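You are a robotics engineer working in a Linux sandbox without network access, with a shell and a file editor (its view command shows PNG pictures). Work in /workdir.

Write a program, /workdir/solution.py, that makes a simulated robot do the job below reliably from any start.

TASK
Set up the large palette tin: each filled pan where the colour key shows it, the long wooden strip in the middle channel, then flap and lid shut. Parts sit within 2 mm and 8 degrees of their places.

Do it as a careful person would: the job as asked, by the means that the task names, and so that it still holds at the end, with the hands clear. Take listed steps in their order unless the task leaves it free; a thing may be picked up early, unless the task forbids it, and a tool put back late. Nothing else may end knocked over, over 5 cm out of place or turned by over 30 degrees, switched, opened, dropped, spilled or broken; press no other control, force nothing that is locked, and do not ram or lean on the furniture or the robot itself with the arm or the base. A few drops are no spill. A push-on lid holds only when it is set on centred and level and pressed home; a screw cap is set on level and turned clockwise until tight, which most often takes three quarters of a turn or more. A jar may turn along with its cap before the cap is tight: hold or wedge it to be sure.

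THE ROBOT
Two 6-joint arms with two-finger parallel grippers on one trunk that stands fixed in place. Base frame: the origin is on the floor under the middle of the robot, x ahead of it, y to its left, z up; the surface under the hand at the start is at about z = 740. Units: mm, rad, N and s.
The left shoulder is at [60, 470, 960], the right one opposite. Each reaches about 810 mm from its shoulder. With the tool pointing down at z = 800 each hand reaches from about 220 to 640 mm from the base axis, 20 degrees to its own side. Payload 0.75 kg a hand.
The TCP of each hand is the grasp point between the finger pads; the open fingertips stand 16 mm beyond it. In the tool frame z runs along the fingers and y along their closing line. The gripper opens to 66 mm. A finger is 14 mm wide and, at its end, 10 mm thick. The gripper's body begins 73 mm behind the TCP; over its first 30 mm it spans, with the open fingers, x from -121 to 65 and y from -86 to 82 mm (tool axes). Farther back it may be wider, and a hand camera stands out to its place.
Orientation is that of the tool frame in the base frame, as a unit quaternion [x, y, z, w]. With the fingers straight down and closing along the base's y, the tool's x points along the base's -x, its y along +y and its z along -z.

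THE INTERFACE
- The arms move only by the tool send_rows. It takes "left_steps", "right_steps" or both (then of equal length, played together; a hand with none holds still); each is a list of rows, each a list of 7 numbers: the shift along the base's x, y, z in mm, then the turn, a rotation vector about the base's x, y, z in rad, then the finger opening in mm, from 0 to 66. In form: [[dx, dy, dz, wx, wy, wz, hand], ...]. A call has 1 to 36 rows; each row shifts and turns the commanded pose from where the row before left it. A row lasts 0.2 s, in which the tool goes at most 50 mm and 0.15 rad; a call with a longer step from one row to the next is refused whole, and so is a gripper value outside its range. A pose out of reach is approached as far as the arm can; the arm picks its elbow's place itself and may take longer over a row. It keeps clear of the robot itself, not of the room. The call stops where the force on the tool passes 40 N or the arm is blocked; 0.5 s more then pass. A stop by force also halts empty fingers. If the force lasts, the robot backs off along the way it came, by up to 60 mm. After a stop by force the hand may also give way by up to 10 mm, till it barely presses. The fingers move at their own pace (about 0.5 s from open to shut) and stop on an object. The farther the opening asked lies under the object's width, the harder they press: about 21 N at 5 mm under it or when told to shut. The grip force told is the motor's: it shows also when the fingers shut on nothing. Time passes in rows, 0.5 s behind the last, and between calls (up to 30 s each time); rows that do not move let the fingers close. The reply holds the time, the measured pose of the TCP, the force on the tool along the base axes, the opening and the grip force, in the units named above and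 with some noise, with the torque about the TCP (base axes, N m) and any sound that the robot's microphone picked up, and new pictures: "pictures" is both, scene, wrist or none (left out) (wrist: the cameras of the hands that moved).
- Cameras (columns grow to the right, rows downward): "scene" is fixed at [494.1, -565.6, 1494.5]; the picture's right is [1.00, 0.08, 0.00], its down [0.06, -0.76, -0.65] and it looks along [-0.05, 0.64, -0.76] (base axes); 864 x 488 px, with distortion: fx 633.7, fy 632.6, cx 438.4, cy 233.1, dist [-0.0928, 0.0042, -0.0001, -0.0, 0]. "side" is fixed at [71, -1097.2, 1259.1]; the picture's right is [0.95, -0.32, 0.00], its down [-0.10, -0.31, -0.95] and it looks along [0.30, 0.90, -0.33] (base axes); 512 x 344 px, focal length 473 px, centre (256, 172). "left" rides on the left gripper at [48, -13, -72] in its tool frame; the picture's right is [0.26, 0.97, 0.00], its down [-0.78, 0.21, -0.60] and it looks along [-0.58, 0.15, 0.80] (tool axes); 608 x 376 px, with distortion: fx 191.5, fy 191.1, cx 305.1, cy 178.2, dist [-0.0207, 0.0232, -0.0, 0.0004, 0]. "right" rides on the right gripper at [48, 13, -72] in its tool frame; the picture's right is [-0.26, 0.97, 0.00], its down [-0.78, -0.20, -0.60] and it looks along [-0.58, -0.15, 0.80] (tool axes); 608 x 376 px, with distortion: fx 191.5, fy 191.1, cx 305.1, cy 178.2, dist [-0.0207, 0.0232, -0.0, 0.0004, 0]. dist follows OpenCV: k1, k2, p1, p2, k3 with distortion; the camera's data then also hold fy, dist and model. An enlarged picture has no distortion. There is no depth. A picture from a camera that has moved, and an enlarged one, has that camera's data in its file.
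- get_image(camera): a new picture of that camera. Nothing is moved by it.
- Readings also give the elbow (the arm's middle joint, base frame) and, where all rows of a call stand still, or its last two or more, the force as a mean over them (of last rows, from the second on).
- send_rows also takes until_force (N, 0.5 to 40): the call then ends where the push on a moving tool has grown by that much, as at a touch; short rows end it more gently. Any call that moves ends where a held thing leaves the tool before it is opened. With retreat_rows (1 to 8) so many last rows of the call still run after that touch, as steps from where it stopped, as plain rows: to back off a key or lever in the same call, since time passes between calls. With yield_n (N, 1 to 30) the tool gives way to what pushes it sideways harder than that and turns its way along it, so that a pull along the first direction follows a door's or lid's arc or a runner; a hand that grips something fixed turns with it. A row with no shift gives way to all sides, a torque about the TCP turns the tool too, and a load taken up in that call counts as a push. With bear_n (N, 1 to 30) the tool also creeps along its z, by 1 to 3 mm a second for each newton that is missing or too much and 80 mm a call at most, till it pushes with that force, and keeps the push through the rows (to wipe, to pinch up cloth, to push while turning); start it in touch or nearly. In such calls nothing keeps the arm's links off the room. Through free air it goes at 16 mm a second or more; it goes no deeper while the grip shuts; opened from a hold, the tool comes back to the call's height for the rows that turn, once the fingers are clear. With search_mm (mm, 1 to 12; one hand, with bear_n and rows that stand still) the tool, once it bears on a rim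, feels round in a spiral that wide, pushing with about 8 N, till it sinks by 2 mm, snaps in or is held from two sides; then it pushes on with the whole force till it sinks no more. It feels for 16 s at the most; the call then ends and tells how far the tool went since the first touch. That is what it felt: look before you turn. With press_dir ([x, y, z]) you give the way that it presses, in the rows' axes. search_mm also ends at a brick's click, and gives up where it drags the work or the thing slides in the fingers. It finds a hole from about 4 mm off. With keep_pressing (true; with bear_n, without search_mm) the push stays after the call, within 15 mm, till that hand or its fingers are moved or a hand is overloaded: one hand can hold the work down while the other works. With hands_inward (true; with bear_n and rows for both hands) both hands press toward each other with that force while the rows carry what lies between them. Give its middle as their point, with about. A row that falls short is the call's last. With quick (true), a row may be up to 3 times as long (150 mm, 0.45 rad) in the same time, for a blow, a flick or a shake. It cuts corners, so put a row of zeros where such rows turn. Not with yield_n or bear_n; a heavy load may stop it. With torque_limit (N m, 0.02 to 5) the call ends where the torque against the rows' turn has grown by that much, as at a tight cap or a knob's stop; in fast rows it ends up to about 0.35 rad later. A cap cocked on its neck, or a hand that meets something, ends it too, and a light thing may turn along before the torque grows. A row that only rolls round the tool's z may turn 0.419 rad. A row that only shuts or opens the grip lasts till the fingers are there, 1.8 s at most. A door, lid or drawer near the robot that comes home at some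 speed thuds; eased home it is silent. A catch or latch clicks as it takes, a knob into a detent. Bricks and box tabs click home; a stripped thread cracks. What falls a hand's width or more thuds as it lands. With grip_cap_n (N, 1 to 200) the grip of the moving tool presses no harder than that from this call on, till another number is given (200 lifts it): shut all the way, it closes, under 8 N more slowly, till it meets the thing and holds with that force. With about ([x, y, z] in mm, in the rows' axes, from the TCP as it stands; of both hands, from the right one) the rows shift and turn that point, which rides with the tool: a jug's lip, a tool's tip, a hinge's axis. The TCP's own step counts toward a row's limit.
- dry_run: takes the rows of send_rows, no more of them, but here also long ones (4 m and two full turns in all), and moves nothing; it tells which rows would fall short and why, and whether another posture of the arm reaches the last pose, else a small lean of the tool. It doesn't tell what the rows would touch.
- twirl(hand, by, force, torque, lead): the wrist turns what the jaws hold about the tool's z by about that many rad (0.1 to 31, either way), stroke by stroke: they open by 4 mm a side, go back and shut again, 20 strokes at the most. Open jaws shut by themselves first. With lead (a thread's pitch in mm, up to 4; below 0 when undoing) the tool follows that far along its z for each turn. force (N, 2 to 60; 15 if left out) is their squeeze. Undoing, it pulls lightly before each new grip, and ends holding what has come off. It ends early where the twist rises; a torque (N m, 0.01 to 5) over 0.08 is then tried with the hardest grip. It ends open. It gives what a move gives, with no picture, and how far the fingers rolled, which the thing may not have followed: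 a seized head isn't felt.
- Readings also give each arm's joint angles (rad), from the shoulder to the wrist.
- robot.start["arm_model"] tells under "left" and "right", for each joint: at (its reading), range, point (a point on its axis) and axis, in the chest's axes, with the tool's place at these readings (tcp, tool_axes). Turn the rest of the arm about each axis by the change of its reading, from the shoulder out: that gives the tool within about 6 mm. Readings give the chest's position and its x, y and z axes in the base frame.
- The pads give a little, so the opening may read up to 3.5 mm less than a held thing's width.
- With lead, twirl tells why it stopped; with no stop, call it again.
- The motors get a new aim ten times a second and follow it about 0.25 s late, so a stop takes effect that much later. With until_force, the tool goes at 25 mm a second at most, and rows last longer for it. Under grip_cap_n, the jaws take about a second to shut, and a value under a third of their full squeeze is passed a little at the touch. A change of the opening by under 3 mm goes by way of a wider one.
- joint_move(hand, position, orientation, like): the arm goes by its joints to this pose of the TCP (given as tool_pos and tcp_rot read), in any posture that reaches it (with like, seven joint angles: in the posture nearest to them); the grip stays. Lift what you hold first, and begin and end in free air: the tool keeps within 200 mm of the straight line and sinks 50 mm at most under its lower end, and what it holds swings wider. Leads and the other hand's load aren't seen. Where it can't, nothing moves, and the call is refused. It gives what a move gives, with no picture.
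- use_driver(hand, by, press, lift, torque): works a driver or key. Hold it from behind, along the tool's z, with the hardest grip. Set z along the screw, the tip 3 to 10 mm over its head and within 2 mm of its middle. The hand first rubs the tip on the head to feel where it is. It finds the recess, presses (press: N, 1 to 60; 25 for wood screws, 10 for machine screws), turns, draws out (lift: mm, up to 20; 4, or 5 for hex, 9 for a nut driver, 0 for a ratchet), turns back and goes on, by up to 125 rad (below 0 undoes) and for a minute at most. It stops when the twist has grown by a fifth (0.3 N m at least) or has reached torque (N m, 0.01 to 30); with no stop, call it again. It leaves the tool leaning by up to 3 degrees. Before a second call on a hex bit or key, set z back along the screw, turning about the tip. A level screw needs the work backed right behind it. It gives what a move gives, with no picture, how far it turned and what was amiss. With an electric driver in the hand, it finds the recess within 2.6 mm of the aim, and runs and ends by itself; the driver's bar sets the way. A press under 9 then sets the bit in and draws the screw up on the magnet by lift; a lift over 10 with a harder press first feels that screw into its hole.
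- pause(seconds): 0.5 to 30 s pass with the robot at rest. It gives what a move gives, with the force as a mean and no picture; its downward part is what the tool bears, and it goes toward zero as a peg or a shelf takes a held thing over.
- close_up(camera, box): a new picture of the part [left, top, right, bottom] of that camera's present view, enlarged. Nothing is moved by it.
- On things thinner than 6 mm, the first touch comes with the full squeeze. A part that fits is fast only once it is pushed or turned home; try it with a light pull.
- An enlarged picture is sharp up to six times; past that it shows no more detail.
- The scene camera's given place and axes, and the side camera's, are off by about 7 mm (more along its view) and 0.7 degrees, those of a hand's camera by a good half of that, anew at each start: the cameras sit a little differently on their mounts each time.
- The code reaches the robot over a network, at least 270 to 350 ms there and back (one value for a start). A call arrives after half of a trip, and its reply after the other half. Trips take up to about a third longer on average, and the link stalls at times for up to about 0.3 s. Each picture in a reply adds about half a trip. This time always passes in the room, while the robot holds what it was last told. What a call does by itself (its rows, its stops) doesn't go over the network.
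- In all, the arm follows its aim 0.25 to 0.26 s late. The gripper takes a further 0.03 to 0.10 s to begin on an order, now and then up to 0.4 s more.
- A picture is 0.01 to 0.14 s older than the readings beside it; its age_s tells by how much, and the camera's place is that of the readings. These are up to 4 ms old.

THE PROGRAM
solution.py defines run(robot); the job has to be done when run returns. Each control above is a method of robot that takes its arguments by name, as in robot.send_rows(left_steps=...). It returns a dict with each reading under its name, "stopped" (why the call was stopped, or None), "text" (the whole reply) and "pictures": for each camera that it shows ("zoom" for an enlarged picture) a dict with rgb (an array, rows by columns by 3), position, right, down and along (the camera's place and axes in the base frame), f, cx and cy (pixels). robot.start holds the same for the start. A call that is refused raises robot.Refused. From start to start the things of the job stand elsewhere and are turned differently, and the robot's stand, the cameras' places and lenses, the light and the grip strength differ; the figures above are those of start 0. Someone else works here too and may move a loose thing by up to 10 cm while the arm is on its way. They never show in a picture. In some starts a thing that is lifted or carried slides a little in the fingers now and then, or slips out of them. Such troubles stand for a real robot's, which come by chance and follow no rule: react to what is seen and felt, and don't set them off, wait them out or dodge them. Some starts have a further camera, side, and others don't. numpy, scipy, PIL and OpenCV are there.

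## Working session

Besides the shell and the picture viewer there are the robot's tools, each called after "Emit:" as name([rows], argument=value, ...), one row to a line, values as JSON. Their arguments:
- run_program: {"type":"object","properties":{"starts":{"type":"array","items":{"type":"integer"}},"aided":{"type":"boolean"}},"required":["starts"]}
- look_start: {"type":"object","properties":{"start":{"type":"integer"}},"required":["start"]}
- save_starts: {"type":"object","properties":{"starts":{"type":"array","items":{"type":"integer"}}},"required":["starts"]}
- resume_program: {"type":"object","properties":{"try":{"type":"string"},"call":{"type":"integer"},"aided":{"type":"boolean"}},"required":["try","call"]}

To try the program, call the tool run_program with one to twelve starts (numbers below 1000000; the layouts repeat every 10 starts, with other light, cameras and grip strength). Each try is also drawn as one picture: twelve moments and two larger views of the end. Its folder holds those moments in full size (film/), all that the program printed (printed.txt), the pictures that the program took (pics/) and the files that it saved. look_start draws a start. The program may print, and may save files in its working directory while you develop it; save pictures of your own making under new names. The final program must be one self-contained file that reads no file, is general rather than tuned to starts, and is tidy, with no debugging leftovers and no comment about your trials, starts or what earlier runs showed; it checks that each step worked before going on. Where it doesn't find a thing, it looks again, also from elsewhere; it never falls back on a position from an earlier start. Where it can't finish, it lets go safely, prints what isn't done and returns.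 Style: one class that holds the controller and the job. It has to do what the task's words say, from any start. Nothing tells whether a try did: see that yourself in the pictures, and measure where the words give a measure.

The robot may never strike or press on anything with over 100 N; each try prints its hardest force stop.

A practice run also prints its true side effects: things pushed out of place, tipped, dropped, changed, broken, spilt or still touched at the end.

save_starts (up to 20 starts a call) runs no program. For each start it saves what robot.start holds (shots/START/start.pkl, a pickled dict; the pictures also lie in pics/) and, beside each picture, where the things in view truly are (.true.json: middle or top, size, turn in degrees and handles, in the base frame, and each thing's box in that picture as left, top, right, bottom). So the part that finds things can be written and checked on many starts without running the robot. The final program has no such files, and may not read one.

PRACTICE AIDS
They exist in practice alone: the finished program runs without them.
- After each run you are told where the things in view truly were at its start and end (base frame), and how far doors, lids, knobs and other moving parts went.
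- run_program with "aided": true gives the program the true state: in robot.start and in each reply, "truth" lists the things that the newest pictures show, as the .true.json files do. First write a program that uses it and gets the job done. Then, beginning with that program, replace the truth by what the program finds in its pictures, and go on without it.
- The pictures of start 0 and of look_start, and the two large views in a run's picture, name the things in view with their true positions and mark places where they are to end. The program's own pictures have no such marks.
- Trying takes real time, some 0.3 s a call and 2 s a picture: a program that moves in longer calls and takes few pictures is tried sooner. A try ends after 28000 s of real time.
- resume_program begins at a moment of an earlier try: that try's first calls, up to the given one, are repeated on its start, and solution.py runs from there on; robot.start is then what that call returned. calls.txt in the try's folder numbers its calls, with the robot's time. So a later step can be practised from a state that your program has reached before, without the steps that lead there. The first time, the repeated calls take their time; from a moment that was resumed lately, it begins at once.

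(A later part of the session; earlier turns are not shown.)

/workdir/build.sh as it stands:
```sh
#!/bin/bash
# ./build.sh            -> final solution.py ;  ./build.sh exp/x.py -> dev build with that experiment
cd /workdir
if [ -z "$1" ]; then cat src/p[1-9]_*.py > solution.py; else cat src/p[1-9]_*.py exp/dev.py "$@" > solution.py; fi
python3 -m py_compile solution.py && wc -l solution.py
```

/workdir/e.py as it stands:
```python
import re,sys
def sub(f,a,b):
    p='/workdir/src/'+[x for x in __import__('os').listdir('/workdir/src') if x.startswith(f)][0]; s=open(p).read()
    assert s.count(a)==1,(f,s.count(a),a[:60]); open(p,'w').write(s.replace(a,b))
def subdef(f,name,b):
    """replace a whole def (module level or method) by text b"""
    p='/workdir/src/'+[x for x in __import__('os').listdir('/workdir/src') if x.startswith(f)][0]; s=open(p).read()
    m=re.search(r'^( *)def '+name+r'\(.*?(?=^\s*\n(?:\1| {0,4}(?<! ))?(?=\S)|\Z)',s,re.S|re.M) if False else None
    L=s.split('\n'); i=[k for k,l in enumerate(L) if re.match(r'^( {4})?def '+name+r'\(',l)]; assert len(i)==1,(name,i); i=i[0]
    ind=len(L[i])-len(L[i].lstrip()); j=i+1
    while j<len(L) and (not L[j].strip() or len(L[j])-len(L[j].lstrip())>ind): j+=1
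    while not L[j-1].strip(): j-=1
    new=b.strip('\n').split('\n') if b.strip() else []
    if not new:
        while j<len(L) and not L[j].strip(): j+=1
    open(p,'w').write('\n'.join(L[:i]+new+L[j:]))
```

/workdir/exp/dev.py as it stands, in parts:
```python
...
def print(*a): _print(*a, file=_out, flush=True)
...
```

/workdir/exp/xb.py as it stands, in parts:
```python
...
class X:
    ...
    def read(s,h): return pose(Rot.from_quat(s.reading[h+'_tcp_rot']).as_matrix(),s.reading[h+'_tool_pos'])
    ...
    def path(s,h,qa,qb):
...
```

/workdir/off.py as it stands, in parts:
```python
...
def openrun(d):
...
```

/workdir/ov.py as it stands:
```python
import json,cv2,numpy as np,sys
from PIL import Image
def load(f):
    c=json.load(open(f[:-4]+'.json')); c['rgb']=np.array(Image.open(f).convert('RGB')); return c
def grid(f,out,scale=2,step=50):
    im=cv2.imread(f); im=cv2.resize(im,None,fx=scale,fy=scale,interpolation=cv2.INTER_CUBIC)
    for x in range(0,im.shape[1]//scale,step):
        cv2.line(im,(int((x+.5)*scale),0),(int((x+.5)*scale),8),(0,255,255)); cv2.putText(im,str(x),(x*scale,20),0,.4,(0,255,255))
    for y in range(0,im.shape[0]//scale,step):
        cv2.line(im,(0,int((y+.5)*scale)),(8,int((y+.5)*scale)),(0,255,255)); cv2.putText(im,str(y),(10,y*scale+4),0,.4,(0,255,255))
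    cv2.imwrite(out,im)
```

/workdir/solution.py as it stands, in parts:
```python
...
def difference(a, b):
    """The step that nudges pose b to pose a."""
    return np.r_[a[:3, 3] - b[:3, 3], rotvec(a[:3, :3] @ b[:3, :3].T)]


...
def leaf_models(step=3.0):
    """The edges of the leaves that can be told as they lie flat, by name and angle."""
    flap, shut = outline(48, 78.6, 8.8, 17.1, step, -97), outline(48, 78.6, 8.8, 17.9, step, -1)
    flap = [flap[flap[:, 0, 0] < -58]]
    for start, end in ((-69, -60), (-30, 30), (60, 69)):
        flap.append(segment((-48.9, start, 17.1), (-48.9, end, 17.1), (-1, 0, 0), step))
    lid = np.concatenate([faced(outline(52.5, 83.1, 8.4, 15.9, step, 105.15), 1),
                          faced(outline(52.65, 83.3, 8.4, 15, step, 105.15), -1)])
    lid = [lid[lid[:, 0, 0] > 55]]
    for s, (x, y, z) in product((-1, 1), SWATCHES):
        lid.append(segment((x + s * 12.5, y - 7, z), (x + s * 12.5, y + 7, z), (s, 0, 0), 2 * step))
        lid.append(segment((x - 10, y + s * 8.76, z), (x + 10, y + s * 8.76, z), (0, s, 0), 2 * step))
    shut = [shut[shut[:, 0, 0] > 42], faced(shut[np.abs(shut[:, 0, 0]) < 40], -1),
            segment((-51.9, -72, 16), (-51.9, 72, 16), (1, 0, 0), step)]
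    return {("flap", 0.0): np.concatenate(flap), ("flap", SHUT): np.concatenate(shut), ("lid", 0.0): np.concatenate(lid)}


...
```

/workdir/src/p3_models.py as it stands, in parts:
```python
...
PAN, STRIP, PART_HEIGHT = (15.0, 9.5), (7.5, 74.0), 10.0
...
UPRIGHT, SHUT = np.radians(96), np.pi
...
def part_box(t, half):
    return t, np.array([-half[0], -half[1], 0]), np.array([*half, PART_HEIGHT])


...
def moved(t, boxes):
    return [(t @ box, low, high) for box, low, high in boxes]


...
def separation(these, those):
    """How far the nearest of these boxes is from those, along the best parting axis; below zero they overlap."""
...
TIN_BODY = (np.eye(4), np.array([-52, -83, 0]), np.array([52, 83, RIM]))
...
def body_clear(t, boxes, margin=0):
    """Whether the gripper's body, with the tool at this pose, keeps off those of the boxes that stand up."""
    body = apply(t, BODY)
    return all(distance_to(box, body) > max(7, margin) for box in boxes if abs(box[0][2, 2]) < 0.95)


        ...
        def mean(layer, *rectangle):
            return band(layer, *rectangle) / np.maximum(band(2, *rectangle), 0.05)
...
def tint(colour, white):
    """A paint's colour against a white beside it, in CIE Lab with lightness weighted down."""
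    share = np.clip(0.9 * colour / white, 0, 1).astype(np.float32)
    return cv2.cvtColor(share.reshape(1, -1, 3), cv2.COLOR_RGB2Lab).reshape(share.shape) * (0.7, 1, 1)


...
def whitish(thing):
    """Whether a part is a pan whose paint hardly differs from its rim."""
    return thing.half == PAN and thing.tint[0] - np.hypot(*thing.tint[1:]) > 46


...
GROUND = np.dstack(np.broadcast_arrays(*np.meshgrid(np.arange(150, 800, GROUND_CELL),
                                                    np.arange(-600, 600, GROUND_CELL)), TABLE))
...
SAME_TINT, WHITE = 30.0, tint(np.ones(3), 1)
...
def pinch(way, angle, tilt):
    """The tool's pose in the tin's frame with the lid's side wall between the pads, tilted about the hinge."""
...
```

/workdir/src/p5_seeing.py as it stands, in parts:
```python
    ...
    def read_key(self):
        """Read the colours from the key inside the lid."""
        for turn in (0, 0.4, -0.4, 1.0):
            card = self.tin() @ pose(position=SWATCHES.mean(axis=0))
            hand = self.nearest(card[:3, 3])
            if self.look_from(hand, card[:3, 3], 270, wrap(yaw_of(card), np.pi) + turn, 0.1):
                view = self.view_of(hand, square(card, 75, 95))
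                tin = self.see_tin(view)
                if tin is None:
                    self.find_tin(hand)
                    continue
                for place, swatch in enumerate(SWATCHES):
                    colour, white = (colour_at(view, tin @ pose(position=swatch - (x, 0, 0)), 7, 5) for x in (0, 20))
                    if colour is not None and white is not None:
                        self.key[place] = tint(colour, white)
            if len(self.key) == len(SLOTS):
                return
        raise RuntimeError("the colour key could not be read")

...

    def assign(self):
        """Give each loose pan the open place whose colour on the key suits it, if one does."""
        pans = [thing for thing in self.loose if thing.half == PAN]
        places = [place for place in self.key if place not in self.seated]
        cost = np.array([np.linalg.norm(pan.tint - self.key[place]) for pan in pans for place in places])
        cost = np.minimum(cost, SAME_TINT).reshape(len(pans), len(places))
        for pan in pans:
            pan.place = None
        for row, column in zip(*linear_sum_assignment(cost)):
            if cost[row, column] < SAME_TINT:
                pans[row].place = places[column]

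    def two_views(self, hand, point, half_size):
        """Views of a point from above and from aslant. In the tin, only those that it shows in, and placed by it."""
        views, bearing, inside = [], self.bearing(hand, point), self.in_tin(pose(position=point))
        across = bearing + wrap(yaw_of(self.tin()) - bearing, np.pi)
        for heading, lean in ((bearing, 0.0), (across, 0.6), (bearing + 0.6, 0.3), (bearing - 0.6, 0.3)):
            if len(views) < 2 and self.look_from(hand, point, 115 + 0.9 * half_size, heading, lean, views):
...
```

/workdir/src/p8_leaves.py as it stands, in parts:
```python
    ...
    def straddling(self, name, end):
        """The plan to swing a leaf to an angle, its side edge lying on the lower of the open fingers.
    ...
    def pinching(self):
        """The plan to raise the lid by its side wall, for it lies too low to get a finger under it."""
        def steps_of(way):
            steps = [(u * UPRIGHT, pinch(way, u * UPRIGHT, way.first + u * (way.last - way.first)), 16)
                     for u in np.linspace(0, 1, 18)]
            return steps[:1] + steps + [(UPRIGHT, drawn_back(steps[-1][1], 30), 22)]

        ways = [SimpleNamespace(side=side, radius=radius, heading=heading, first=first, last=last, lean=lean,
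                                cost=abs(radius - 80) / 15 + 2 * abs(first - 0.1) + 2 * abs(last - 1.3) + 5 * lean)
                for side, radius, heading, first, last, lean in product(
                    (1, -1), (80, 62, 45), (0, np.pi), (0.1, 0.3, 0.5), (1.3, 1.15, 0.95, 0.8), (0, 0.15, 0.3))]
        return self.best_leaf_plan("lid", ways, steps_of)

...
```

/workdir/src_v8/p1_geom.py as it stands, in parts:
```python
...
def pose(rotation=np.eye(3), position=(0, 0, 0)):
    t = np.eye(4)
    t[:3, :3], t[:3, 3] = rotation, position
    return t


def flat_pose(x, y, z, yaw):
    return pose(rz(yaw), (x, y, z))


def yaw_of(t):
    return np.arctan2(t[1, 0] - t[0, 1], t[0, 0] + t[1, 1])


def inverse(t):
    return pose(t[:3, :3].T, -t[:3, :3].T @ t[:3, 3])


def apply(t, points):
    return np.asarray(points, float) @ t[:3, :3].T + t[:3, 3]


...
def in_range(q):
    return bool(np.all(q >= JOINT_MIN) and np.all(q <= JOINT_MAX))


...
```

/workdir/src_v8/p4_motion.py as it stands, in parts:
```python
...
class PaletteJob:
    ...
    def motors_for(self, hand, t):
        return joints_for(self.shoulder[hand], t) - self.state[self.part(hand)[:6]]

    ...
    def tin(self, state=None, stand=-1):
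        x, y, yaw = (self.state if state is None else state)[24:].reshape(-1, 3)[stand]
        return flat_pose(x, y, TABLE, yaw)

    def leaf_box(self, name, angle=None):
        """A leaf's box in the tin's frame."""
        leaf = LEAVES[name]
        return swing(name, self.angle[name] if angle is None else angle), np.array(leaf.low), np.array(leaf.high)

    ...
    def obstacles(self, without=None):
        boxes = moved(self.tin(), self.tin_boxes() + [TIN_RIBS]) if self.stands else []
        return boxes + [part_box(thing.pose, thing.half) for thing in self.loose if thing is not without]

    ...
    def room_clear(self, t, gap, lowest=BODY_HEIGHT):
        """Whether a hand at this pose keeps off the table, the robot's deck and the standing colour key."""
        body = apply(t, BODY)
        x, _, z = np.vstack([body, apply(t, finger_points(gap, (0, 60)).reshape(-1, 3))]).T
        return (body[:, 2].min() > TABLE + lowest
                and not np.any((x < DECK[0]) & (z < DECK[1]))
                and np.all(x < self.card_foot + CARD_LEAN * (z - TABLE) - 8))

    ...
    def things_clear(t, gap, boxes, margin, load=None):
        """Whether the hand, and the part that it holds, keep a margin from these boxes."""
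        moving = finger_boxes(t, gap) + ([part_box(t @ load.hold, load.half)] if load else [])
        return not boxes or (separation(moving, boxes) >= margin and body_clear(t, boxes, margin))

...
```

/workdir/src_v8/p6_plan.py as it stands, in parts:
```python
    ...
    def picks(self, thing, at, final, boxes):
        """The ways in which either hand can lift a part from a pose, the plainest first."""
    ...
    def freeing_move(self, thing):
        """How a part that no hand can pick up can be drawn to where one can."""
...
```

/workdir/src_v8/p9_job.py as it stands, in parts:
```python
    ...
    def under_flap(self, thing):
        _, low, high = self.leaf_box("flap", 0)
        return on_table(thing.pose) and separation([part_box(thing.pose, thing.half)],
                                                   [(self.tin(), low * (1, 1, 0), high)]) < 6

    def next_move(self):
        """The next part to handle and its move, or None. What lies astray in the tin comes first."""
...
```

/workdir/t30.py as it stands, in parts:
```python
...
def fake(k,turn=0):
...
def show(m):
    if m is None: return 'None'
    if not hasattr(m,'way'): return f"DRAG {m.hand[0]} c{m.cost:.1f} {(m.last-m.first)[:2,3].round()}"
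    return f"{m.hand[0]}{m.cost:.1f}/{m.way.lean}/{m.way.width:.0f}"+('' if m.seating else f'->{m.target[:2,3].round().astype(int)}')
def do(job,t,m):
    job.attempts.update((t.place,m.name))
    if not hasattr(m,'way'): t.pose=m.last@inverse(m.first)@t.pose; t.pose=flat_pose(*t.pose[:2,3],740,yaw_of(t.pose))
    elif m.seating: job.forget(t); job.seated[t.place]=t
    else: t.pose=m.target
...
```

```bash
cd /workdir && cat > /tmp/q.py <<'E'
import os; os.chdir('/workdir'); import sys; sys.path.insert(0,'.')
exec(open('t30.py').read().split('if __name__')[0])
job=fake(0); job.loose=[]; job.state[24:]=440,0,np.pi; job.angle['flap']=SHUT; tin=job.tin()
fixed = moved(tin, (TIN_BODY, job.leaf_box('flap')))
for heading,last,lean,radius in ((0,1.3,0,80),(0,1.42,0,80),(0,1.42,.15,80),(np.pi,1.3,0,80),(0,1.3,.15,45)):
    way=SimpleNamespace(side=1,radius=radius,heading=heading,lean=lean); s=''
    for u in np.linspace(0,1,10):
        l=pinch(way,u*UPRIGHT,.3+u*(last-.3)); q=job.motors_for('right',tin@l)
        s+=' '+''.join(c for c,ok in zip('Rrtb',(in_range(q),job.room_clear(tin@l,16,24),job.things_clear(tin@l,16,fixed,.5),body_clear(l,[job.leaf_box('lid',u*UPRIGHT)]))) if not ok).ljust(2,'.')
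    print(heading,last,lean,s,q)
E
python3 /tmp/q.py | tr -d "'"
```

```text
0 1.3 0  .. .. .. .. .. .. R. R. R. R. [ 0.62  1.47  0.2   1.02  2.42 -2.06]
0 1.42 0  .. .. .. .. .. .. R. R. R. R. [ 0.62  1.51  0.2   1.15  2.46 -1.99]
0 1.42 0.15  .. .. .. .. .. .. R. R. R. R. [ 0.58  1.51  0.2   1.2   2.36 -1.92]
3.141592653589793 1.3 0  .. .. .. .. .. .. R. R. R. Rr [0.62 1.47 0.2  1.02 2.42 1.08]
0 1.3 0.15  .. .. .. .. .. .. R. R. R. Rr [ 0.59  1.53  0.2   1.04  2.3  -2.04]
```

```bash
cd /workdir && cat > /tmp/ed.py <<'E'
exec(open('/workdir/e.py').read())
sub('p8','''                    (1, -1), (80, 62, 45), (0, np.pi), (0.1, 0.3, 0.5), (1.3, 1.15, 0.95, 0.8), (0, 0.15, 0.3))]''',
'''                    (1, -1), (80, 62, 45), (0, np.pi), (0.1, 0.3, 0.5, 0.7), (1.3, 1.15, 0.95, 0.8),
                    (0, 0.15, 0.3, 0.42))]''')
E
python3 /tmp/ed.py; cat > /tmp/q.py <<'E'
import os; os.chdir('/workdir'); import sys; sys.path.insert(0,'.')
exec(open('t30.py').read().split('if __name__')[0])
for k in range(10):
    job=fake(k); t=job.tin(); P=np.array([x.pose[:2,3] for x in job.loose if x.half==PAN]); S=[x for x in job.loose if x.half==STRIP]
    D=np.linalg.norm(P[:,None]-P,axis=2)+np.eye(len(P))*999
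    sep=min(separation([part_box(x.pose,x.half)],moved(t,[TIN_BODY,job.leaf_box('lid')])) for x in job.loose)
    print(k,t[:2,3],len(P),'x',P[:,0].min(),P[:,0].max(),'dx',(P-t[:2,3])[:,0].min(),(P-t[:2,3])[:,0].max(),'dy',(P-t[:2,3])[:,1].min(),(P-t[:2,3])[:,1].max(),'gap %.0f'%D.min(),'tin %.0f'%sep,'rmax %.0f'%np.hypot(*P.T).max(),'strip',[(s.pose[:2,3]-t[:2,3],round(yaw_of(s.pose)*57.3)) for s in S])
E
python3 /tmp/q.py
```

```text
0 [434. -51.] 13 x 250.0 580.0 dx -184.0 146.0 dy -176.0 176.0 gap 62 tin 19 rmax 610 strip [(array([ 10., 118.]), 93)]
1 [441. -44.] 13 x 245.0 552.0 dx -196.0 111.0 dy -186.0 189.0 gap 53 tin 2 rmax 570 strip [(array([ 49., 112.]), 87)]
2 [ 424. -168.] 14 x 247.0 591.0 dx -177.0 167.0 dy -159.0 210.0 gap 51 tin 13 rmax 657 strip [(array([ 71., 124.]), 95)]
3 [ 450. -108.] 14 x 304.0 626.0 dx -146.0 176.0 dy -177.0 205.0 gap 52 tin 2 rmax 687 strip [(array([105., 114.]), 89)]
4 [420. -55.] 14 x 243.0 602.0 dx -177.0 182.0 dy -224.0 203.0 gap 58 tin 7 rmax 620 strip [(array([ 96., 118.]), 90)]
5 [439.  -4.] 14 x 268.0 585.0 dx -171.0 146.0 dy -183.0 200.0 gap 49 tin 29 rmax 605 strip [(array([ 52., 123.]), 86)]
6 [442.  56.] 14 x 277.0 566.0 dx -165.0 124.0 dy -199.0 173.0 gap 57 tin 18 rmax 603 strip [(array([  9., 115.]), 92)]
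7 [420.  -5.] 13 x 261.0 573.0 dx -159.0 153.0 dy -179.0 202.0 gap 46 tin 19 rmax 585 strip [(array([ 73., 133.]), 97)]
8 [427. -39.] 13 x 249.0 599.0 dx -178.0 172.0 dy -212.0 164.0 gap 52 tin 0 rmax 610 strip [(array([ 73., 128.]), 67)]
9 [412. -53.] 12 x 253.0 596.0 dx -159.0 184.0 dy -147.0 210.0 gap 53 tin 7 rmax 625 strip [(array([ 95., 123.]), 87)]
```

```bash
cd /workdir && cat > t72.py <<'E'
exec(open('t30.py').read().split('if __name__')[0])
def synth(k):
    g=np.random.default_rng(k); job=fake(0); x,y=g.uniform(410,452),g.uniform(-170,70)
    yaw=np.radians(g.choice([0,0,0,0,-90,-90,90,180])+g.uniform(-6,6)); job.state[24:]=x,y,yaw; t=job.tin()
    job.card_foot=x+g.uniform(195,225); X,Y=GROUND[...,0],GROUND[...,1]-y; job.bare=(X>215)&(X<job.card_foot)&(Y<220)&(Y>-215)
    boxes=moved(t,[TIN_BODY,(np.eye(4),np.array([52,-83,0]),np.array([158,83,16]))]); job.loose=[]
    while not job.loose:
        p=flat_pose(x+g.uniform(0,110),y+g.uniform(110,135)*(1 if g.random()<.8 else -1),740,np.radians(90+g.normal()*12))
        if separation([part_box(p,STRIP)],boxes)>2: job.loose.append(SimpleNamespace(pose=p,half=STRIP,place='strip'))
    boxes.append(part_box(p,STRIP)); pl=list(g.permutation(14))
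    while pl:
        p=flat_pose(x+g.uniform(-195,185),y+g.uniform(-225,210),740,g.uniform(0,6.28))
        if p[0,3]>243 and p[0,3]<job.card_foot-25 and separation([part_box(p,PAN)],boxes)>2 and all(np.hypot(*(p-o.pose)[:2,3])>46 for o in job.loose[1:]):
            job.loose.append(SimpleNamespace(pose=p,half=PAN,place=int(pl.pop())))
    return job
def solve(job):
    out=[]; flaps=0
    while job.loose and len(out)<45:
        c=job.next_move()
        if c is None:
            try: job.straddling('flap',UPRIGHT)
            except RuntimeError: out.append('NOFLAP')
            job.angle['flap']=np.radians(85); any_=False; flaps+=1
            for _ in range(12):
                covered=[t for t in job.loose if job.under_flap(t)]
                moves=((t,plan(t)) for plan in (job.relay_move,job.freeing_move) for t in covered)
                c=next((p for p in moves if p[1] is not None),None)
                if c is None: break
                do(job,*c); any_=True; out.append('F'+show(c[1]))
            job.angle['flap']=0.
            if not any_: return out,'STUCK '+str([(t.place,t.pose[:2,3].round().tolist(),apply(inverse(job.tin()),t.pose[:3,3])[:2].round().tolist()) for t in job.loose])
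            continue
        t,m=c; out.append(show(m)); do(job,t,m)
    return out,'ok' if not job.loose else 'LONG'
if __name__=='__main__':
  for k in range(*map(int,sys.argv[1:4])):
    job=synth(k); t0=time.time(); out,r=solve(job)
    print(k,(job.state[24:]*(1,1,57.3)).round(),f'{time.time()-t0:.0f}s',len(out),'drags',sum('DRAG' in o for o in out),'NOFLAP'*('NOFLAP' in out),r,flush=True)
E
(timeout 560 python3 t72.py 0 60 2 >/tmp/a & timeout 560 python3 t72.py 1 60 2 >/tmp/b; wait); cat /tmp/a /tmp/b | sort -n
```

```text
0 [ 437. -105.   -6.] 47s 21 drags 0  ok
1 [431.  58.   5.] 27s 17 drags 0  ok
2 [421. -98.  -5.] 22s 17 drags 0  ok
3 [ 414. -113.    1.] 54s 22 drags 2  ok
4 [450. -47. 175.] 23s 13 drags 0  STUCK [('strip', [491.0, 83.0], [-30.0, -133.0]), (6, [602.0, -39.0], [-151.0, -22.0]), (2, [539.0, -13.0], [-86.0, -42.0])]
5 [444.  24.  -3.] 25s 18 drags 0  ok
6 [433. -88. 179.] 29s 15 drags 0  STUCK [('strip', [502.0, 39.0], [-66.0, -129.0]), (10, [529.0, -80.0], [-96.0, -10.0])]
7 [436.  45. -93.] 29s 19 drags 0  ok
8 [424.  67.   3.] 30s 18 drags 0  ok
9 [ 447. -101.    3.] 28s 18 drags 0  ok
10 [ 450. -120.   86.] 45s 18 drags 2  STUCK [('strip', [278.0, -104.0], [3.0, 173.0]), (7, [630.0, 6.0], [139.0, -170.0])]
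11 [415. -50. -96.] 24s 19 drags 0  ok
12 [421.  57.  -4.] 22s 17 drags 0  ok
13 [446.  35.  -3.] 19s 18 drags 0  ok
14 [445. -83.   4.] 34s 20 drags 1  ok
15 [439.  26.  -5.] 31s 16 drags 1  STUCK [('strip', [455.0, 154.0], [4.0, 129.0]), (6, [623.0, -0.0], [186.0, -8.0])]
16 [434. -67.  88.] 59s 23 drags 2  ok
17 [ 445. -131.   -2.] 28s 18 drags 0  ok
18 [427.   2.  85.] 37s 19 drags 0  ok
19 [428.  52.  -5.] 41s 18 drags 0  ok
20 [422. -59. 180.] 27s 13 drags 0  STUCK [('strip', [430.0, -172.0], [-7.0, 113.0]), (5, [557.0, -49.0], [-136.0, -9.0])]
21 [443. -25.  -5.] 33s 18 drags 1  ok
22 [ 425. -122.  182.] 65s 23 drags 4  ok
23 [439. -16.  -5.] 21s 16 drags 0  ok
24 [424. -73.  90.] 31s 18 drags 1  ok
25 [ 417. -170.   -2.] 29s 18 drags 0  ok
26 [ 431. -114.    3.] 45s 18 drags 0  ok
27 [439. -95. 178.] 32s 16 drags 1  STUCK [('strip', [526.0, 16.0], [-83.0, -113.0]), (11, [537.0, -58.0], [-96.0, -40.0])]
29 [412. -48.  -3.] 30s 17 drags 0  ok
31 [ 448. -154.  -90.] 58s 20 drags 1  ok
```

```bash
cd /workdir && cat > /tmp/q.py <<'E'
import os; os.chdir('/workdir'); import sys; sys.path.insert(0,'.')
exec(open('t30.py').read().split('if __name__')[0])
g=np.random.default_rng(0)
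for yaw,x,y in ((180,430,-55),(90,430,-55),(-90,430,-55),(0,430,-55),(0,420,0)):
  for ang in (85,102):
    job=fake(0); job.state[24:]=x,y,np.radians(yaw); job.card_foot=640; job.angle['flap']=np.radians(ang); rows=[]
    X,Y=GROUND[...,0],GROUND[...,1]-y; job.bare=(X>215)&(X<job.card_foot)&(Y<220)&(Y>-215)
    for u in (-75,-100,-125,-150):
        s=''
        for v in (-70,-35,0,35,70):
            th=SimpleNamespace(pose=job.tin()@flat_pose(u,v,0,g.uniform(0,3)),half=PAN,place=3); job.loose=[th]
            s+='P' if next(job.picks(th,th.pose,False,job.obstacles(without=th)),None) else 'd' if job.freeing_move(th) else '-'
        rows.append(s)
    print(yaw,x,y,ang,*rows,flush=True)
E
timeout 550 python3 /tmp/q.py
```

```text
180 430 -55 85 d---P d--dd d--Pd ---dP
180 430 -55 102 d--dP d-ddP d-dPP ddPPP
90 430 -55 85 PdPPP PPPPP PPPPP PPPPP
90 430 -55 102 PPPPP PPPPP PPPPP PPPPP
-90 430 -55 85 PPPdP PPPPP PPPPP PPPPP
-90 430 -55 102 PPPPd PPPPP PPPPP PPPPP
0 430 -55 85 PPPPP PPPPP PPPPP PPPPP
0 430 -55 102 PPPPP PPPPP PPPPP PPPPP
0 420 0 85 PPPPd PPPPP PPPPP PdPPP
0 420 0 102 PPPPP PPPPP PPPPP PPPPP
```

```bash
cd /workdir && grep -c "MOVE" runs/0[23]*/dev.txt | awk -F: '$2>12' | tr '\n' ' '; echo; grep -n "PUT ASIDE False\|pick failed [0-9]\.\|pick failed -\|pick failed 1[0-3]\." runs/0[23]*/dev.txt | cut -c1-150 | head -20; grep -h "side effects" runs/*/result*.txt 2>/dev/null | head; ls runs/035_start120
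```

```text
runs/023_start10/dev.txt:20 runs/023_start11/dev.txt:13 runs/023_start12/dev.txt:20 runs/025_start20/dev.txt:21 runs/025_start21/dev.txt:19 runs/025_start23/dev.txt:19 runs/025_start24/dev.txt:18 runs/025_start25/dev.txt:20 runs/025_start28/dev.txt:32 runs/026_start31/dev.txt:20 runs/026_start32/dev.txt:16 runs/026_start36/dev.txt:19 runs/026_start38/dev.txt:21 runs/026_start39/dev.txt:21 runs/027_start40/dev.txt:20 runs/027_start43/dev.txt:22 runs/027_start44/dev.txt:16 runs/027_start45/dev.txt:20 runs/027_start47/dev.txt:19 runs/034_start101/dev.txt:19 runs/034_start102/dev.txt:17 runs/034_start104/dev.txt:26 runs/034_start106/dev.txt:18 runs/034_start108/dev.txt:22 runs/034_start109/dev.txt:19 runs/035_start120/dev.txt:20 runs/035_start123/dev.txt:20 runs/035_start124/dev.txt:20 runs/035_start125/dev.txt:19 runs/035_start127/dev.txt:16 runs/035_start128/dev.txt:21 
runs/026_start36/dev.txt:94:[1138s #480]   pick failed 7.7
runs/026_start36/dev.txt:95:[1138s #480]   PUT ASIDE False
runs/027_start43/dev.txt:59:[899s #377]   PUT ASIDE False
runs/034_start108/dev.txt:91:[1135s #456]   pick failed 8.0
runs/034_start108/dev.txt:92:[1135s #456]   PUT ASIDE False
calls.txt
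dev.txt
film
film.png
log.pkl
pics
printed.txt
solution.py
```

```bash
cd /workdir && sed -n 52,72p runs/027_start43/dev.txt | cut -c1-170; echo; sed -n 90,99p runs/026_start36/dev.txt | cut -c1-170; echo; sed -n 88,96p runs/034_start108/dev.txt | cut -c1-170; grep -c "thud" runs/0[23]*/dev.txt | awk -F: '$2>1' | tr '\n' ' '; grep -h "locate [0-9s].* False" runs/02[5-7]*/dev.txt runs/03[45]*/dev.txt | wc -l
```

```text
[810s #346]   release [-0.3 -0.3 14.7] [-0.2 -0.4  0.3]
[821s #352]   locate 6 True SEATED [(0.69, 227)]
[821s #352] MOVE 13 [599.9  64.6 740. ] left w 30.0 lean 26 x 4 gap 42.0 c 3.7 [374.   8.]
[875s #370]   locate 13 True [374.    5.3 745.1] [(0.76, 248)]
[875s #370] MOVE 13 [374.    5.3 745.1] right w 30.0 lean -20 x -3 gap 42.0 c 2.6 seat
[889s #373]   refit [ 2.   2.4 -1.1] (0.72, 101)
[899s #377]   pick failed 23.3
[899s #377]   PUT ASIDE False
[912s #383]   locate 13 True [369.3   7.2 740. ] [(1.0, 328)]
[912s #383] MOVE 13 [369.3   7.2 740. ] right w 19.0 lean -7 x -1 gap 31.0 c 1.8 seat
[959s #400]   release [-0.3  0.5 11.6] [ 0.6 -0.1 -0.2]
[971s #406]   locate 13 True SEATED [(0.99, 324)]
[982s #410]   reach_down failed 7.6
[989s #413]   see_leaf flap 0 (0.96, 271)
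[989s #414]    shot [(None, [451.0, -108.0, 748.0], -89.0)]
[1013s #422] LEAF left c 0.2 {'side': 1, 'radius': 70, 'flip': 1, 'roll': 1, 'axis': [0.0, -0.69, -0.72], 'cost': 0.0, 'name': ('flap', True, 1, 70)} [1.8 0.2 0.3] 56.0 F
[1018s #423]    after 55.9 0.0
[1018s #424]    shot [(None, [452.0, -111.0, 748.0], -87.0)]
[1031s #428]   NEW STAND [ 448.7 -111.     4.1] [ 1.3 -4. ]
[1031s #428]   see_leaf flap 85 (0.97, 285)
[1031s #429]    shot [(None, [452.0, -111.0, 748.0], -87.0)]

[1116s #471]   locate 11 True SEATED [(0.97, 319)]
[1116s #471] MOVE strip [448.6 171.6 740. ] left w 15.0 lean 0 x 30 gap 27.0 c 1.1 seat
[1124s #473]   refit [1.2 0.  0.1] (0.75, 136)
  !! call 478 send_rows stopped in row 9 (left hand): the held thing left the tool; the commanded pose is now the measured one time: 1135.9 | left_tool_pos: [422.2, 168.6
[1138s #480]   pick failed 7.7
[1138s #480]   PUT ASIDE False
[1152s #486]   locate strip True [446.8 169.4 740. ] [(0.94, 396)]
[1152s #486] MOVE strip [446.8 169.4 740. ] left w 15.0 lean -7 x 29 gap 27.0 c 1.2 seat
[1160s #488]   refit [1.8 0.4 0.2] (0.78, 110)
[1183s #497]   hold [-0.4 -0.9  0.3] [ 0.1  3.4 -0.1]

[1116s #450]   locate 13 True [309.5   9.3 740. ] [(0.86, 282)]
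[1116s #450] MOVE strip [500.3  88.5 740. ] left w 15.0 lean 43 x -9 gap 27.0 c 13.4 [278. -88.]
[1126s #452]   refit [-0.3  0.8 -0.3] [(0.79, 202)]
[1135s #456]   pick failed 8.0
[1135s #456]   PUT ASIDE False
[1147s #462]   locate strip True [500.1  93.5 740. ] [(1.0, 432)]
[1147s #462] MOVE 7 [374.  120.4 740. ] left w 30.0 lean 7 x 1 gap 42.0 c 2.5 [262.   8.]
[1188s #478]   locate 7 True [262.2   9.8 740. ] [(0.82, 270)]
[1188s #478] MOVE strip [500.1  93.5 740. ] left w 15.0 lean -14 x 38 gap 27.0 c 1.9 [278. -88.]
23
```

```bash
cd /workdir && cat > /tmp/q.py <<'E'
import pickle,glob,numpy as np
for d in sorted(glob.glob('/workdir/runs/02[5-7]*')+glob.glob('/workdir/runs/03[45]*')):
    R=pickle.load(open(d+'/log.pkl','rb')); K=np.array([R['key'][i] for i in range(14)]); rows={}
    for l in R['log']:
        h=l['held']
        if h and h['place']!='strip':
            D=np.linalg.norm(K-h['tint'],axis=1); own=D[h['place']]; D[h['place']]=999
            rows[h['place'],round(own)]=(round(D.min()-own),h['place'],int(D.argmin()),round(own))
    print(d[-8:],sorted(rows.values())[:3],'max own',max((r[3],r[1]) for r in rows.values()))
E
python3 /tmp/q.py
```

```text
_start20 [(15, 4, 5, 4), (16, 6, 3, 7), (17, 12, 13, 8)] max own (10, 7)
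_start21 [(18, 12, 13, 6), (18, 13, 12, 4), (19, 2, 5, 10)] max own (10, 2)
_start23 [(13, 3, 6, 9), (15, 13, 12, 7), (21, 4, 5, 4)] max own (9, 3)
_start24 [(17, 12, 13, 11), (17, 13, 12, 8), (19, 4, 5, 2)] max own (17, 7)
_start25 [(10, 4, 5, 9), (11, 3, 2, 12), (12, 13, 12, 11)] max own (14, 12)
_start28 [(12, 4, 5, 4), (14, 12, 13, 8), (16, 2, 5, 12)] max own (12, 2)
_start31 [(11, 4, 5, 7), (14, 3, 2, 11), (15, 2, 5, 11)] max own (11, 11)
_start32 [(12, 4, 5, 5), (14, 13, 12, 8), (20, 3, 2, 6)] max own (9, 1)
_start36 [(15, 4, 5, 3), (17, 12, 13, 7), (18, 6, 3, 4)] max own (10, 7)
_start37 [(15, 4, 5, 6), (15, 13, 12, 8), (20, 2, 5, 9)] max own (9, 2)
_start38 [(5, 4, 5, 8), (14, 2, 5, 13), (14, 6, 3, 7)] max own (13, 2)
_start39 [(16, 7, 8, 11), (16, 13, 12, 6), (17, 12, 13, 7)] max own (11, 7)Traceback (most recent call last):
  File "/tmp/q.py", line 9, in <module>
    print(d[-8:],sorted(rows.values())[:3],'max own',max((r[3],r[1]) for r in rows.values()))
                                                     ~~~^^^^^^^^^^^^^^^^^^^^^^^^^^^^^^^^^^^^
ValueError: max() iterable argument is empty
```

```bash
cd /workdir && cat > /tmp/q.py <<'E'
import pickle,glob,numpy as np
np.set_printoptions(precision=0,suppress=True,linewidth=170)
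KK=[];PP=[]
for d in sorted(glob.glob('/workdir/runs/02[5-7]*')+glob.glob('/workdir/runs/03[45]*')):
    R=pickle.load(open(d+'/log.pkl','rb'))
    if len(R['key'])<14: continue
    K=np.array([R['key'][i] for i in range(14)]); rows={}; P=np.full((14,3),np.nan)
    for l in R['log']:
        h=l['held']
        if h and h['place']!='strip':
            D=np.linalg.norm(K-h['tint'],axis=1); own=D[h['place']]; D[h['place']]=999; P[h['place']]=h['tint']
            rows[h['place'],round(own)]=(round(D.min()-own),h['place'],int(D.argmin()),round(own))
    if rows and int(d.split('/')[-1][:3])>26: print(d[-8:],sorted(rows.values())[:3],'max own',max((r[3],r[1]) for r in rows.values()))
    KK.append(K);PP.append(P)
KK=np.array(KK);PP=np.array(PP)
for i in range(14): print(i,'key',KK[:,i].mean(0),KK[:,i].std(0),'pan',np.nanmean(PP[:,i],0),np.nanstd(PP[:,i],0),'L range',np.nanmin(PP[:,i,0]).round(),np.nanmax(PP[:,i,0]).round(), 'diff',np.nanmean(PP[:,i]-KK[:,i],0),np.nanstd(PP[:,i]-KK[:,i],0))
E
python3 /tmp/q.py
```

```text
_start40 [(10, 4, 5, 6), (13, 12, 13, 15), (17, 13, 12, 8)] max own (15, 12)
_start43 [(5, 9, 8, 15), (12, 13, 12, 9), (18, 12, 13, 7)] max own (15, 9)
_start44 [(12, 13, 12, 11), (14, 4, 5, 5), (14, 12, 13, 11)] max own (13, 10)
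_start45 [(10, 13, 12, 13), (14, 3, 2, 12), (15, 4, 5, 7)] max own (17, 1)
_start47 [(12, 4, 5, 8), (13, 13, 12, 10), (19, 12, 13, 5)] max own (10, 13)
start101 [(11, 3, 2, 14), (11, 4, 5, 8), (14, 2, 5, 11)] max own (14, 3)
start102 [(8, 4, 5, 7), (8, 13, 12, 13), (17, 6, 3, 7)] max own (13, 13)
start104 [(15, 12, 13, 9), (19, 4, 5, 2), (19, 13, 12, 7)] max own (11, 10)
start106 [(16, 4, 5, 3), (16, 12, 13, 9), (19, 6, 3, 6)] max own (9, 12)
start108 [(4, 4, 5, 8), (11, 3, 2, 10), (12, 2, 5, 14)] max own (14, 2)
start109 [(12, 4, 5, 6), (18, 2, 5, 7), (19, 3, 2, 7)] max own (11, 10)
start120 [(13, 13, 12, 9), (15, 9, 10, 12), (16, 12, 13, 9)] max own (12, 9)
start123 [(13, 12, 13, 15), (15, 13, 12, 6), (17, 4, 5, 2)] max own (15, 12)
start124 [(16, 12, 13, 8), (16, 13, 12, 6), (20, 4, 5, 2)] max own (10, 10)
start125 [(15, 13, 12, 7), (19, 12, 13, 4), (20, 0, 4, 10)] max own (13, 1)
start127 [(12, 9, 8, 15), (14, 4, 5, 5), (14, 12, 13, 12)] max own (15, 9)
start128 [(8, 4, 5, 6), (14, 12, 13, 10), (16, 2, 5, 11)] max own (11, 7)
0 key [ 46. -32. -12.] [4. 2. 2.] pan [ 44. -32. -11.] [4. 2. 2.] L range 37.0 52.0 diff [-2. -0.  2.] [6. 3. 2.]
1 key [ 37. -43.  41.] [3. 3. 3.] pan [ 34. -40.  39.] [2. 2. 2.] L range 30.0 39.0 diff [-3.  3. -2.] [4. 4. 4.]
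2 key [27. 16. 23.] [2. 1. 2.] pan [20. 16. 21.] [2. 1. 2.] L range 17.0 27.0 diff [-7.  0. -1.] [4. 1. 2.]
3 key [57.  3. 28.] [4. 1. 1.] pan [53.  3. 25.] [3. 1. 2.] L range 49.0 59.0 diff [-3.  0. -3.] [5. 2. 2.]
4 key [39. -1. -4.] [2. 0. 1.] pan [35. -1. -1.] [2. 0. 1.] L range 31.0 40.0 diff [-4.  1.  2.] [3. 0. 1.]
5 key [16.  0. -1.] [2. 0. 1.] pan [11.  1. -0.] [2. 0. 1.] L range 7.0 14.0 diff [-5.  0.  1.] [2. 0. 1.]
6 key [67. -0.  0.] [2. 1. 1.] pan [65.  0.  4.] [2. 0. 2.] L range 62.0 70.0 diff [-2.  0.  4.] [2. 1. 2.]
7 key [61. -9. 84.] [2. 1. 3.] pan [ 59. -10.  80.] [3. 3. 4.] L range 54.0 68.0 diff [-2. -1. -4.] [4. 3. 5.]
8 key [46. 11. 59.] [2. 1. 2.] pan [43. 10. 57.] [2. 1. 3.] L range 39.0 49.0 diff [-3. -1. -2.] [3. 1. 3.]
9 key [45. 44. 62.] [2. 1. 3.] pan [41. 41. 60.] [3. 3. 4.] L range 37.0 47.0 diff [-4. -3. -2.] [3. 3. 4.]
10 key [33. 61. 41.] [1. 2. 3.] pan [30. 56. 37.] [2. 3. 3.] L range 27.0 36.0 diff [-3. -5. -3.] [3. 4. 4.]
11 key [46. 55. -9.] [1. 2. 1.] pan [42. 49. -6.] [2. 2. 2.] L range 39.0 47.0 diff [-3. -5.  3.] [3. 2. 2.]
12 key [ 28.  42. -45.] [1. 2. 2.] pan [ 23.  39. -40.] [2. 3. 3.] L range 20.0 30.0 diff [-5. -3.  5.] [2. 3. 3.]
13 key [ 28.  26. -61.] [1. 2. 2.] pan [ 27.  23. -57.] [3. 2. 3.] L range 22.0 34.0 diff [-1. -3.  4.] [3. 3. 4.]
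```

```bash
cd /workdir && cat > /tmp/ed.py <<'E'
exec(open('/workdir/e.py').read())
subdef('p5','assign','''    def assign(self):
        """Give each loose pan the open place whose colour on the key suits it, if one does.

        A pan has to wait while the place of one that is still missing would suit it nearly as well.
        """
        pans = [thing for thing in self.loose if thing.half == PAN]
        places = [place for place in self.key if place not in self.seated]
        apart = np.array([np.linalg.norm(pan.tint - self.key[place]) for pan in pans for place in places])
        apart = apart.reshape(len(pans), len(places))
        pairs = [pair for pair in zip(*linear_sum_assignment(np.minimum(apart, SAME_TINT))) if apart[pair] < SAME_TINT]
        unclaimed = np.delete(apart, [column for _, column in pairs], axis=1)
        for pan in pans:
            pan.place = None
        for row, column in pairs:
            if np.all(unclaimed[row] > apart[row, column] + 8):
                pans[row].place = places[column]
''')
sub('p5','''        """Read the colours from the key inside the lid."""''','''        """Read the colours from the key inside the lid. Paint in a pan looks a little darker and duller."""''')
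sub('p5','self.key[place] = tint(colour, white)','self.key[place] = tint(colour, white) * (1, 0.93, 0.93) - (3.5, 0, 0)')
E
python3 /tmp/ed.py; cat > /tmp/q.py <<'E'
import os; os.chdir('/workdir'); import sys; sys.path.insert(0,'.')
exec(open('off.py').read())
g=np.random.default_rng(0); mm=[]; res=Counter()
for d in sorted(glob.glob('/workdir/runs/02[5-7]*')+glob.glob('/workdir/runs/03[45]*')):
    job,L=openrun(d)
    if len(job.key)<14: continue
    job.key={k:v*(1,.93,.93)-(3.5,0,0) for k,v in job.key.items()}; K=np.array([job.key[i] for i in range(14)])
    P={l['held']['place']:l['held']['tint'] for l in L if l['held'] and l['held']['place']!='strip'}
    if not P: continue
    for p,t in P.items():
        D=np.linalg.norm(K-t,axis=1); own=D[p]; D[p]=99; mm.append((round(D.min()-own),p,int(D.argmin()),round(own)))
    for _ in range(30):
        ks=[k for k in P if g.random()>.2]; job.seated={}
        job.loose=[SimpleNamespace(half=PAN,tint=P[k],true=k,place=None) for k in ks]; job.assign()
        for t in job.loose: res['ok' if t.place==t.true else 'wait' if t.place is None else 'WRONG']+=1
    job.loose=[]; job.assign(); job.seated={k:0 for k in range(14)}; job.loose=[SimpleNamespace(half=PAN,tint=P[p],place=1)]; job.assign(); assert job.loose[0].place is None
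print(sorted(mm)[:10],max(m[3] for m in mm),res, 'white key whitish', whitish(SimpleNamespace(half=PAN,tint=K[6])))
E
python3 /tmp/q.py
```

```text
[(10, 9, 8, 11), (11, 3, 6, 10), (11, 4, 5, 5), (11, 4, 5, 5), (12, 13, 12, 8), (12, 13, 12, 16), (13, 8, 7, 10), (13, 12, 13, 8), (14, 4, 5, 3), (14, 4, 5, 4)] 23 Counter({'ok': 9564}) white key whitish True
```

```bash
cd /workdir && ./build.sh && cat > lint.py <<'E'
import ast,re,sys
from collections import Counter
s=open('solution.py').read(); T=ast.parse(s)
for i,l in enumerate(s.split('\n'),1):
    if len(l)>120: print('long',i,len(l),l.strip()[:60])
    if l!=l.rstrip(): print('trail',i)
if re.search(r'\n{4,}',s): print('blank',[s[:m.start()].count('\n') for m in re.finditer(r'\n{4,}',s)])
if re.search(r'\n\n\n    def ',s): print('blank2',[s[:m.start()].count('\n') for m in re.finditer(r'\n\n\n    def ',s)])
used=Counter(n.id for n in ast.walk(T) if isinstance(n,ast.Name) and isinstance(n.ctx,ast.Load))+Counter(n.attr for n in ast.walk(T) if isinstance(n,ast.Attribute) and isinstance(n.ctx,ast.Load))
for n in ast.walk(T):
    if isinstance(n,ast.FunctionDef):
        if not used[n.name] and n.name not in('run','__init__'): print('unused def',n.name)
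        loads={m.id for m in ast.walk(n) if isinstance(m,ast.Name) and isinstance(m.ctx,ast.Load)}
        st={m.id for m in ast.walk(n) if isinstance(m,ast.Name) and isinstance(m.ctx,ast.Store)}|{a.arg for a in n.args.args}
        u=st-loads-{'_','self'}
        if u: print('unused in',n.name,u)
    if isinstance(n,ast.Attribute) and isinstance(n.ctx,ast.Store) and not used[n.attr]: print('attr',n.attr)
    if isinstance(n,ast.Call) and getattr(n.func,'id','')=='SimpleNamespace':
        for k in n.keywords:
            if k.arg and not used[k.arg]: print('field',k.arg,n.lineno)
for n in T.body:
    for m in ast.walk(n) if isinstance(n,ast.Assign) else ():
        if isinstance(m,ast.Name) and isinstance(m.ctx,ast.Store) and not used[m.id]: print('const',m.id)
    for a in n.names if isinstance(n,(ast.Import,ast.ImportFrom)) else ():
        if not used[a.asname or a.name]: print('import',a.name)
E
python3 lint.py
```

```text
2284 solution.py
long 451 121 return {("flap", 0.0): np.concatenate(flap), ("flap", SHUT):
unused def nudged
unused in edge_places {'rating'}
field warm 163
field lit 163
```

```bash
cd /workdir && cat > /tmp/ed.py <<'E'
exec(open('/workdir/e.py').read())
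subdef('p1','nudged','')
sub('p1','"""The step that nudges pose b to pose a."""','"""The shift and the turn (a rotation vector) that take pose b to pose a."""')
sub('p3','''np.concatenate(shut), ("lid", 0.0): np.concatenate(lid)}''','''np.concatenate(shut),
            ("lid", 0.0): np.concatenate(lid)}''')
E
python3 /tmp/ed.py; ./build.sh; python3 lint.py; grep -n -B4 -A3 "^def difference" solution.py; rm -rf src_v8; cp -r src src_v8; ./build.sh exp/y7.py
```

```text
2280 solution.py
unused in edge_places {'rating'}
field warm 158
field lit 158
88-def shifted(t, shift):
89-    return pose(t[:3, :3], t[:3, 3] + shift)
90-
91-
92:def difference(a, b):
93-    """The shift and the turn (a rotation vector) that take pose b to pose a."""
94-    return np.r_[a[:3, 3] - b[:3, 3], rotvec(a[:3, :3] @ b[:3, :3].T)]
95-
2417 solution.py
```

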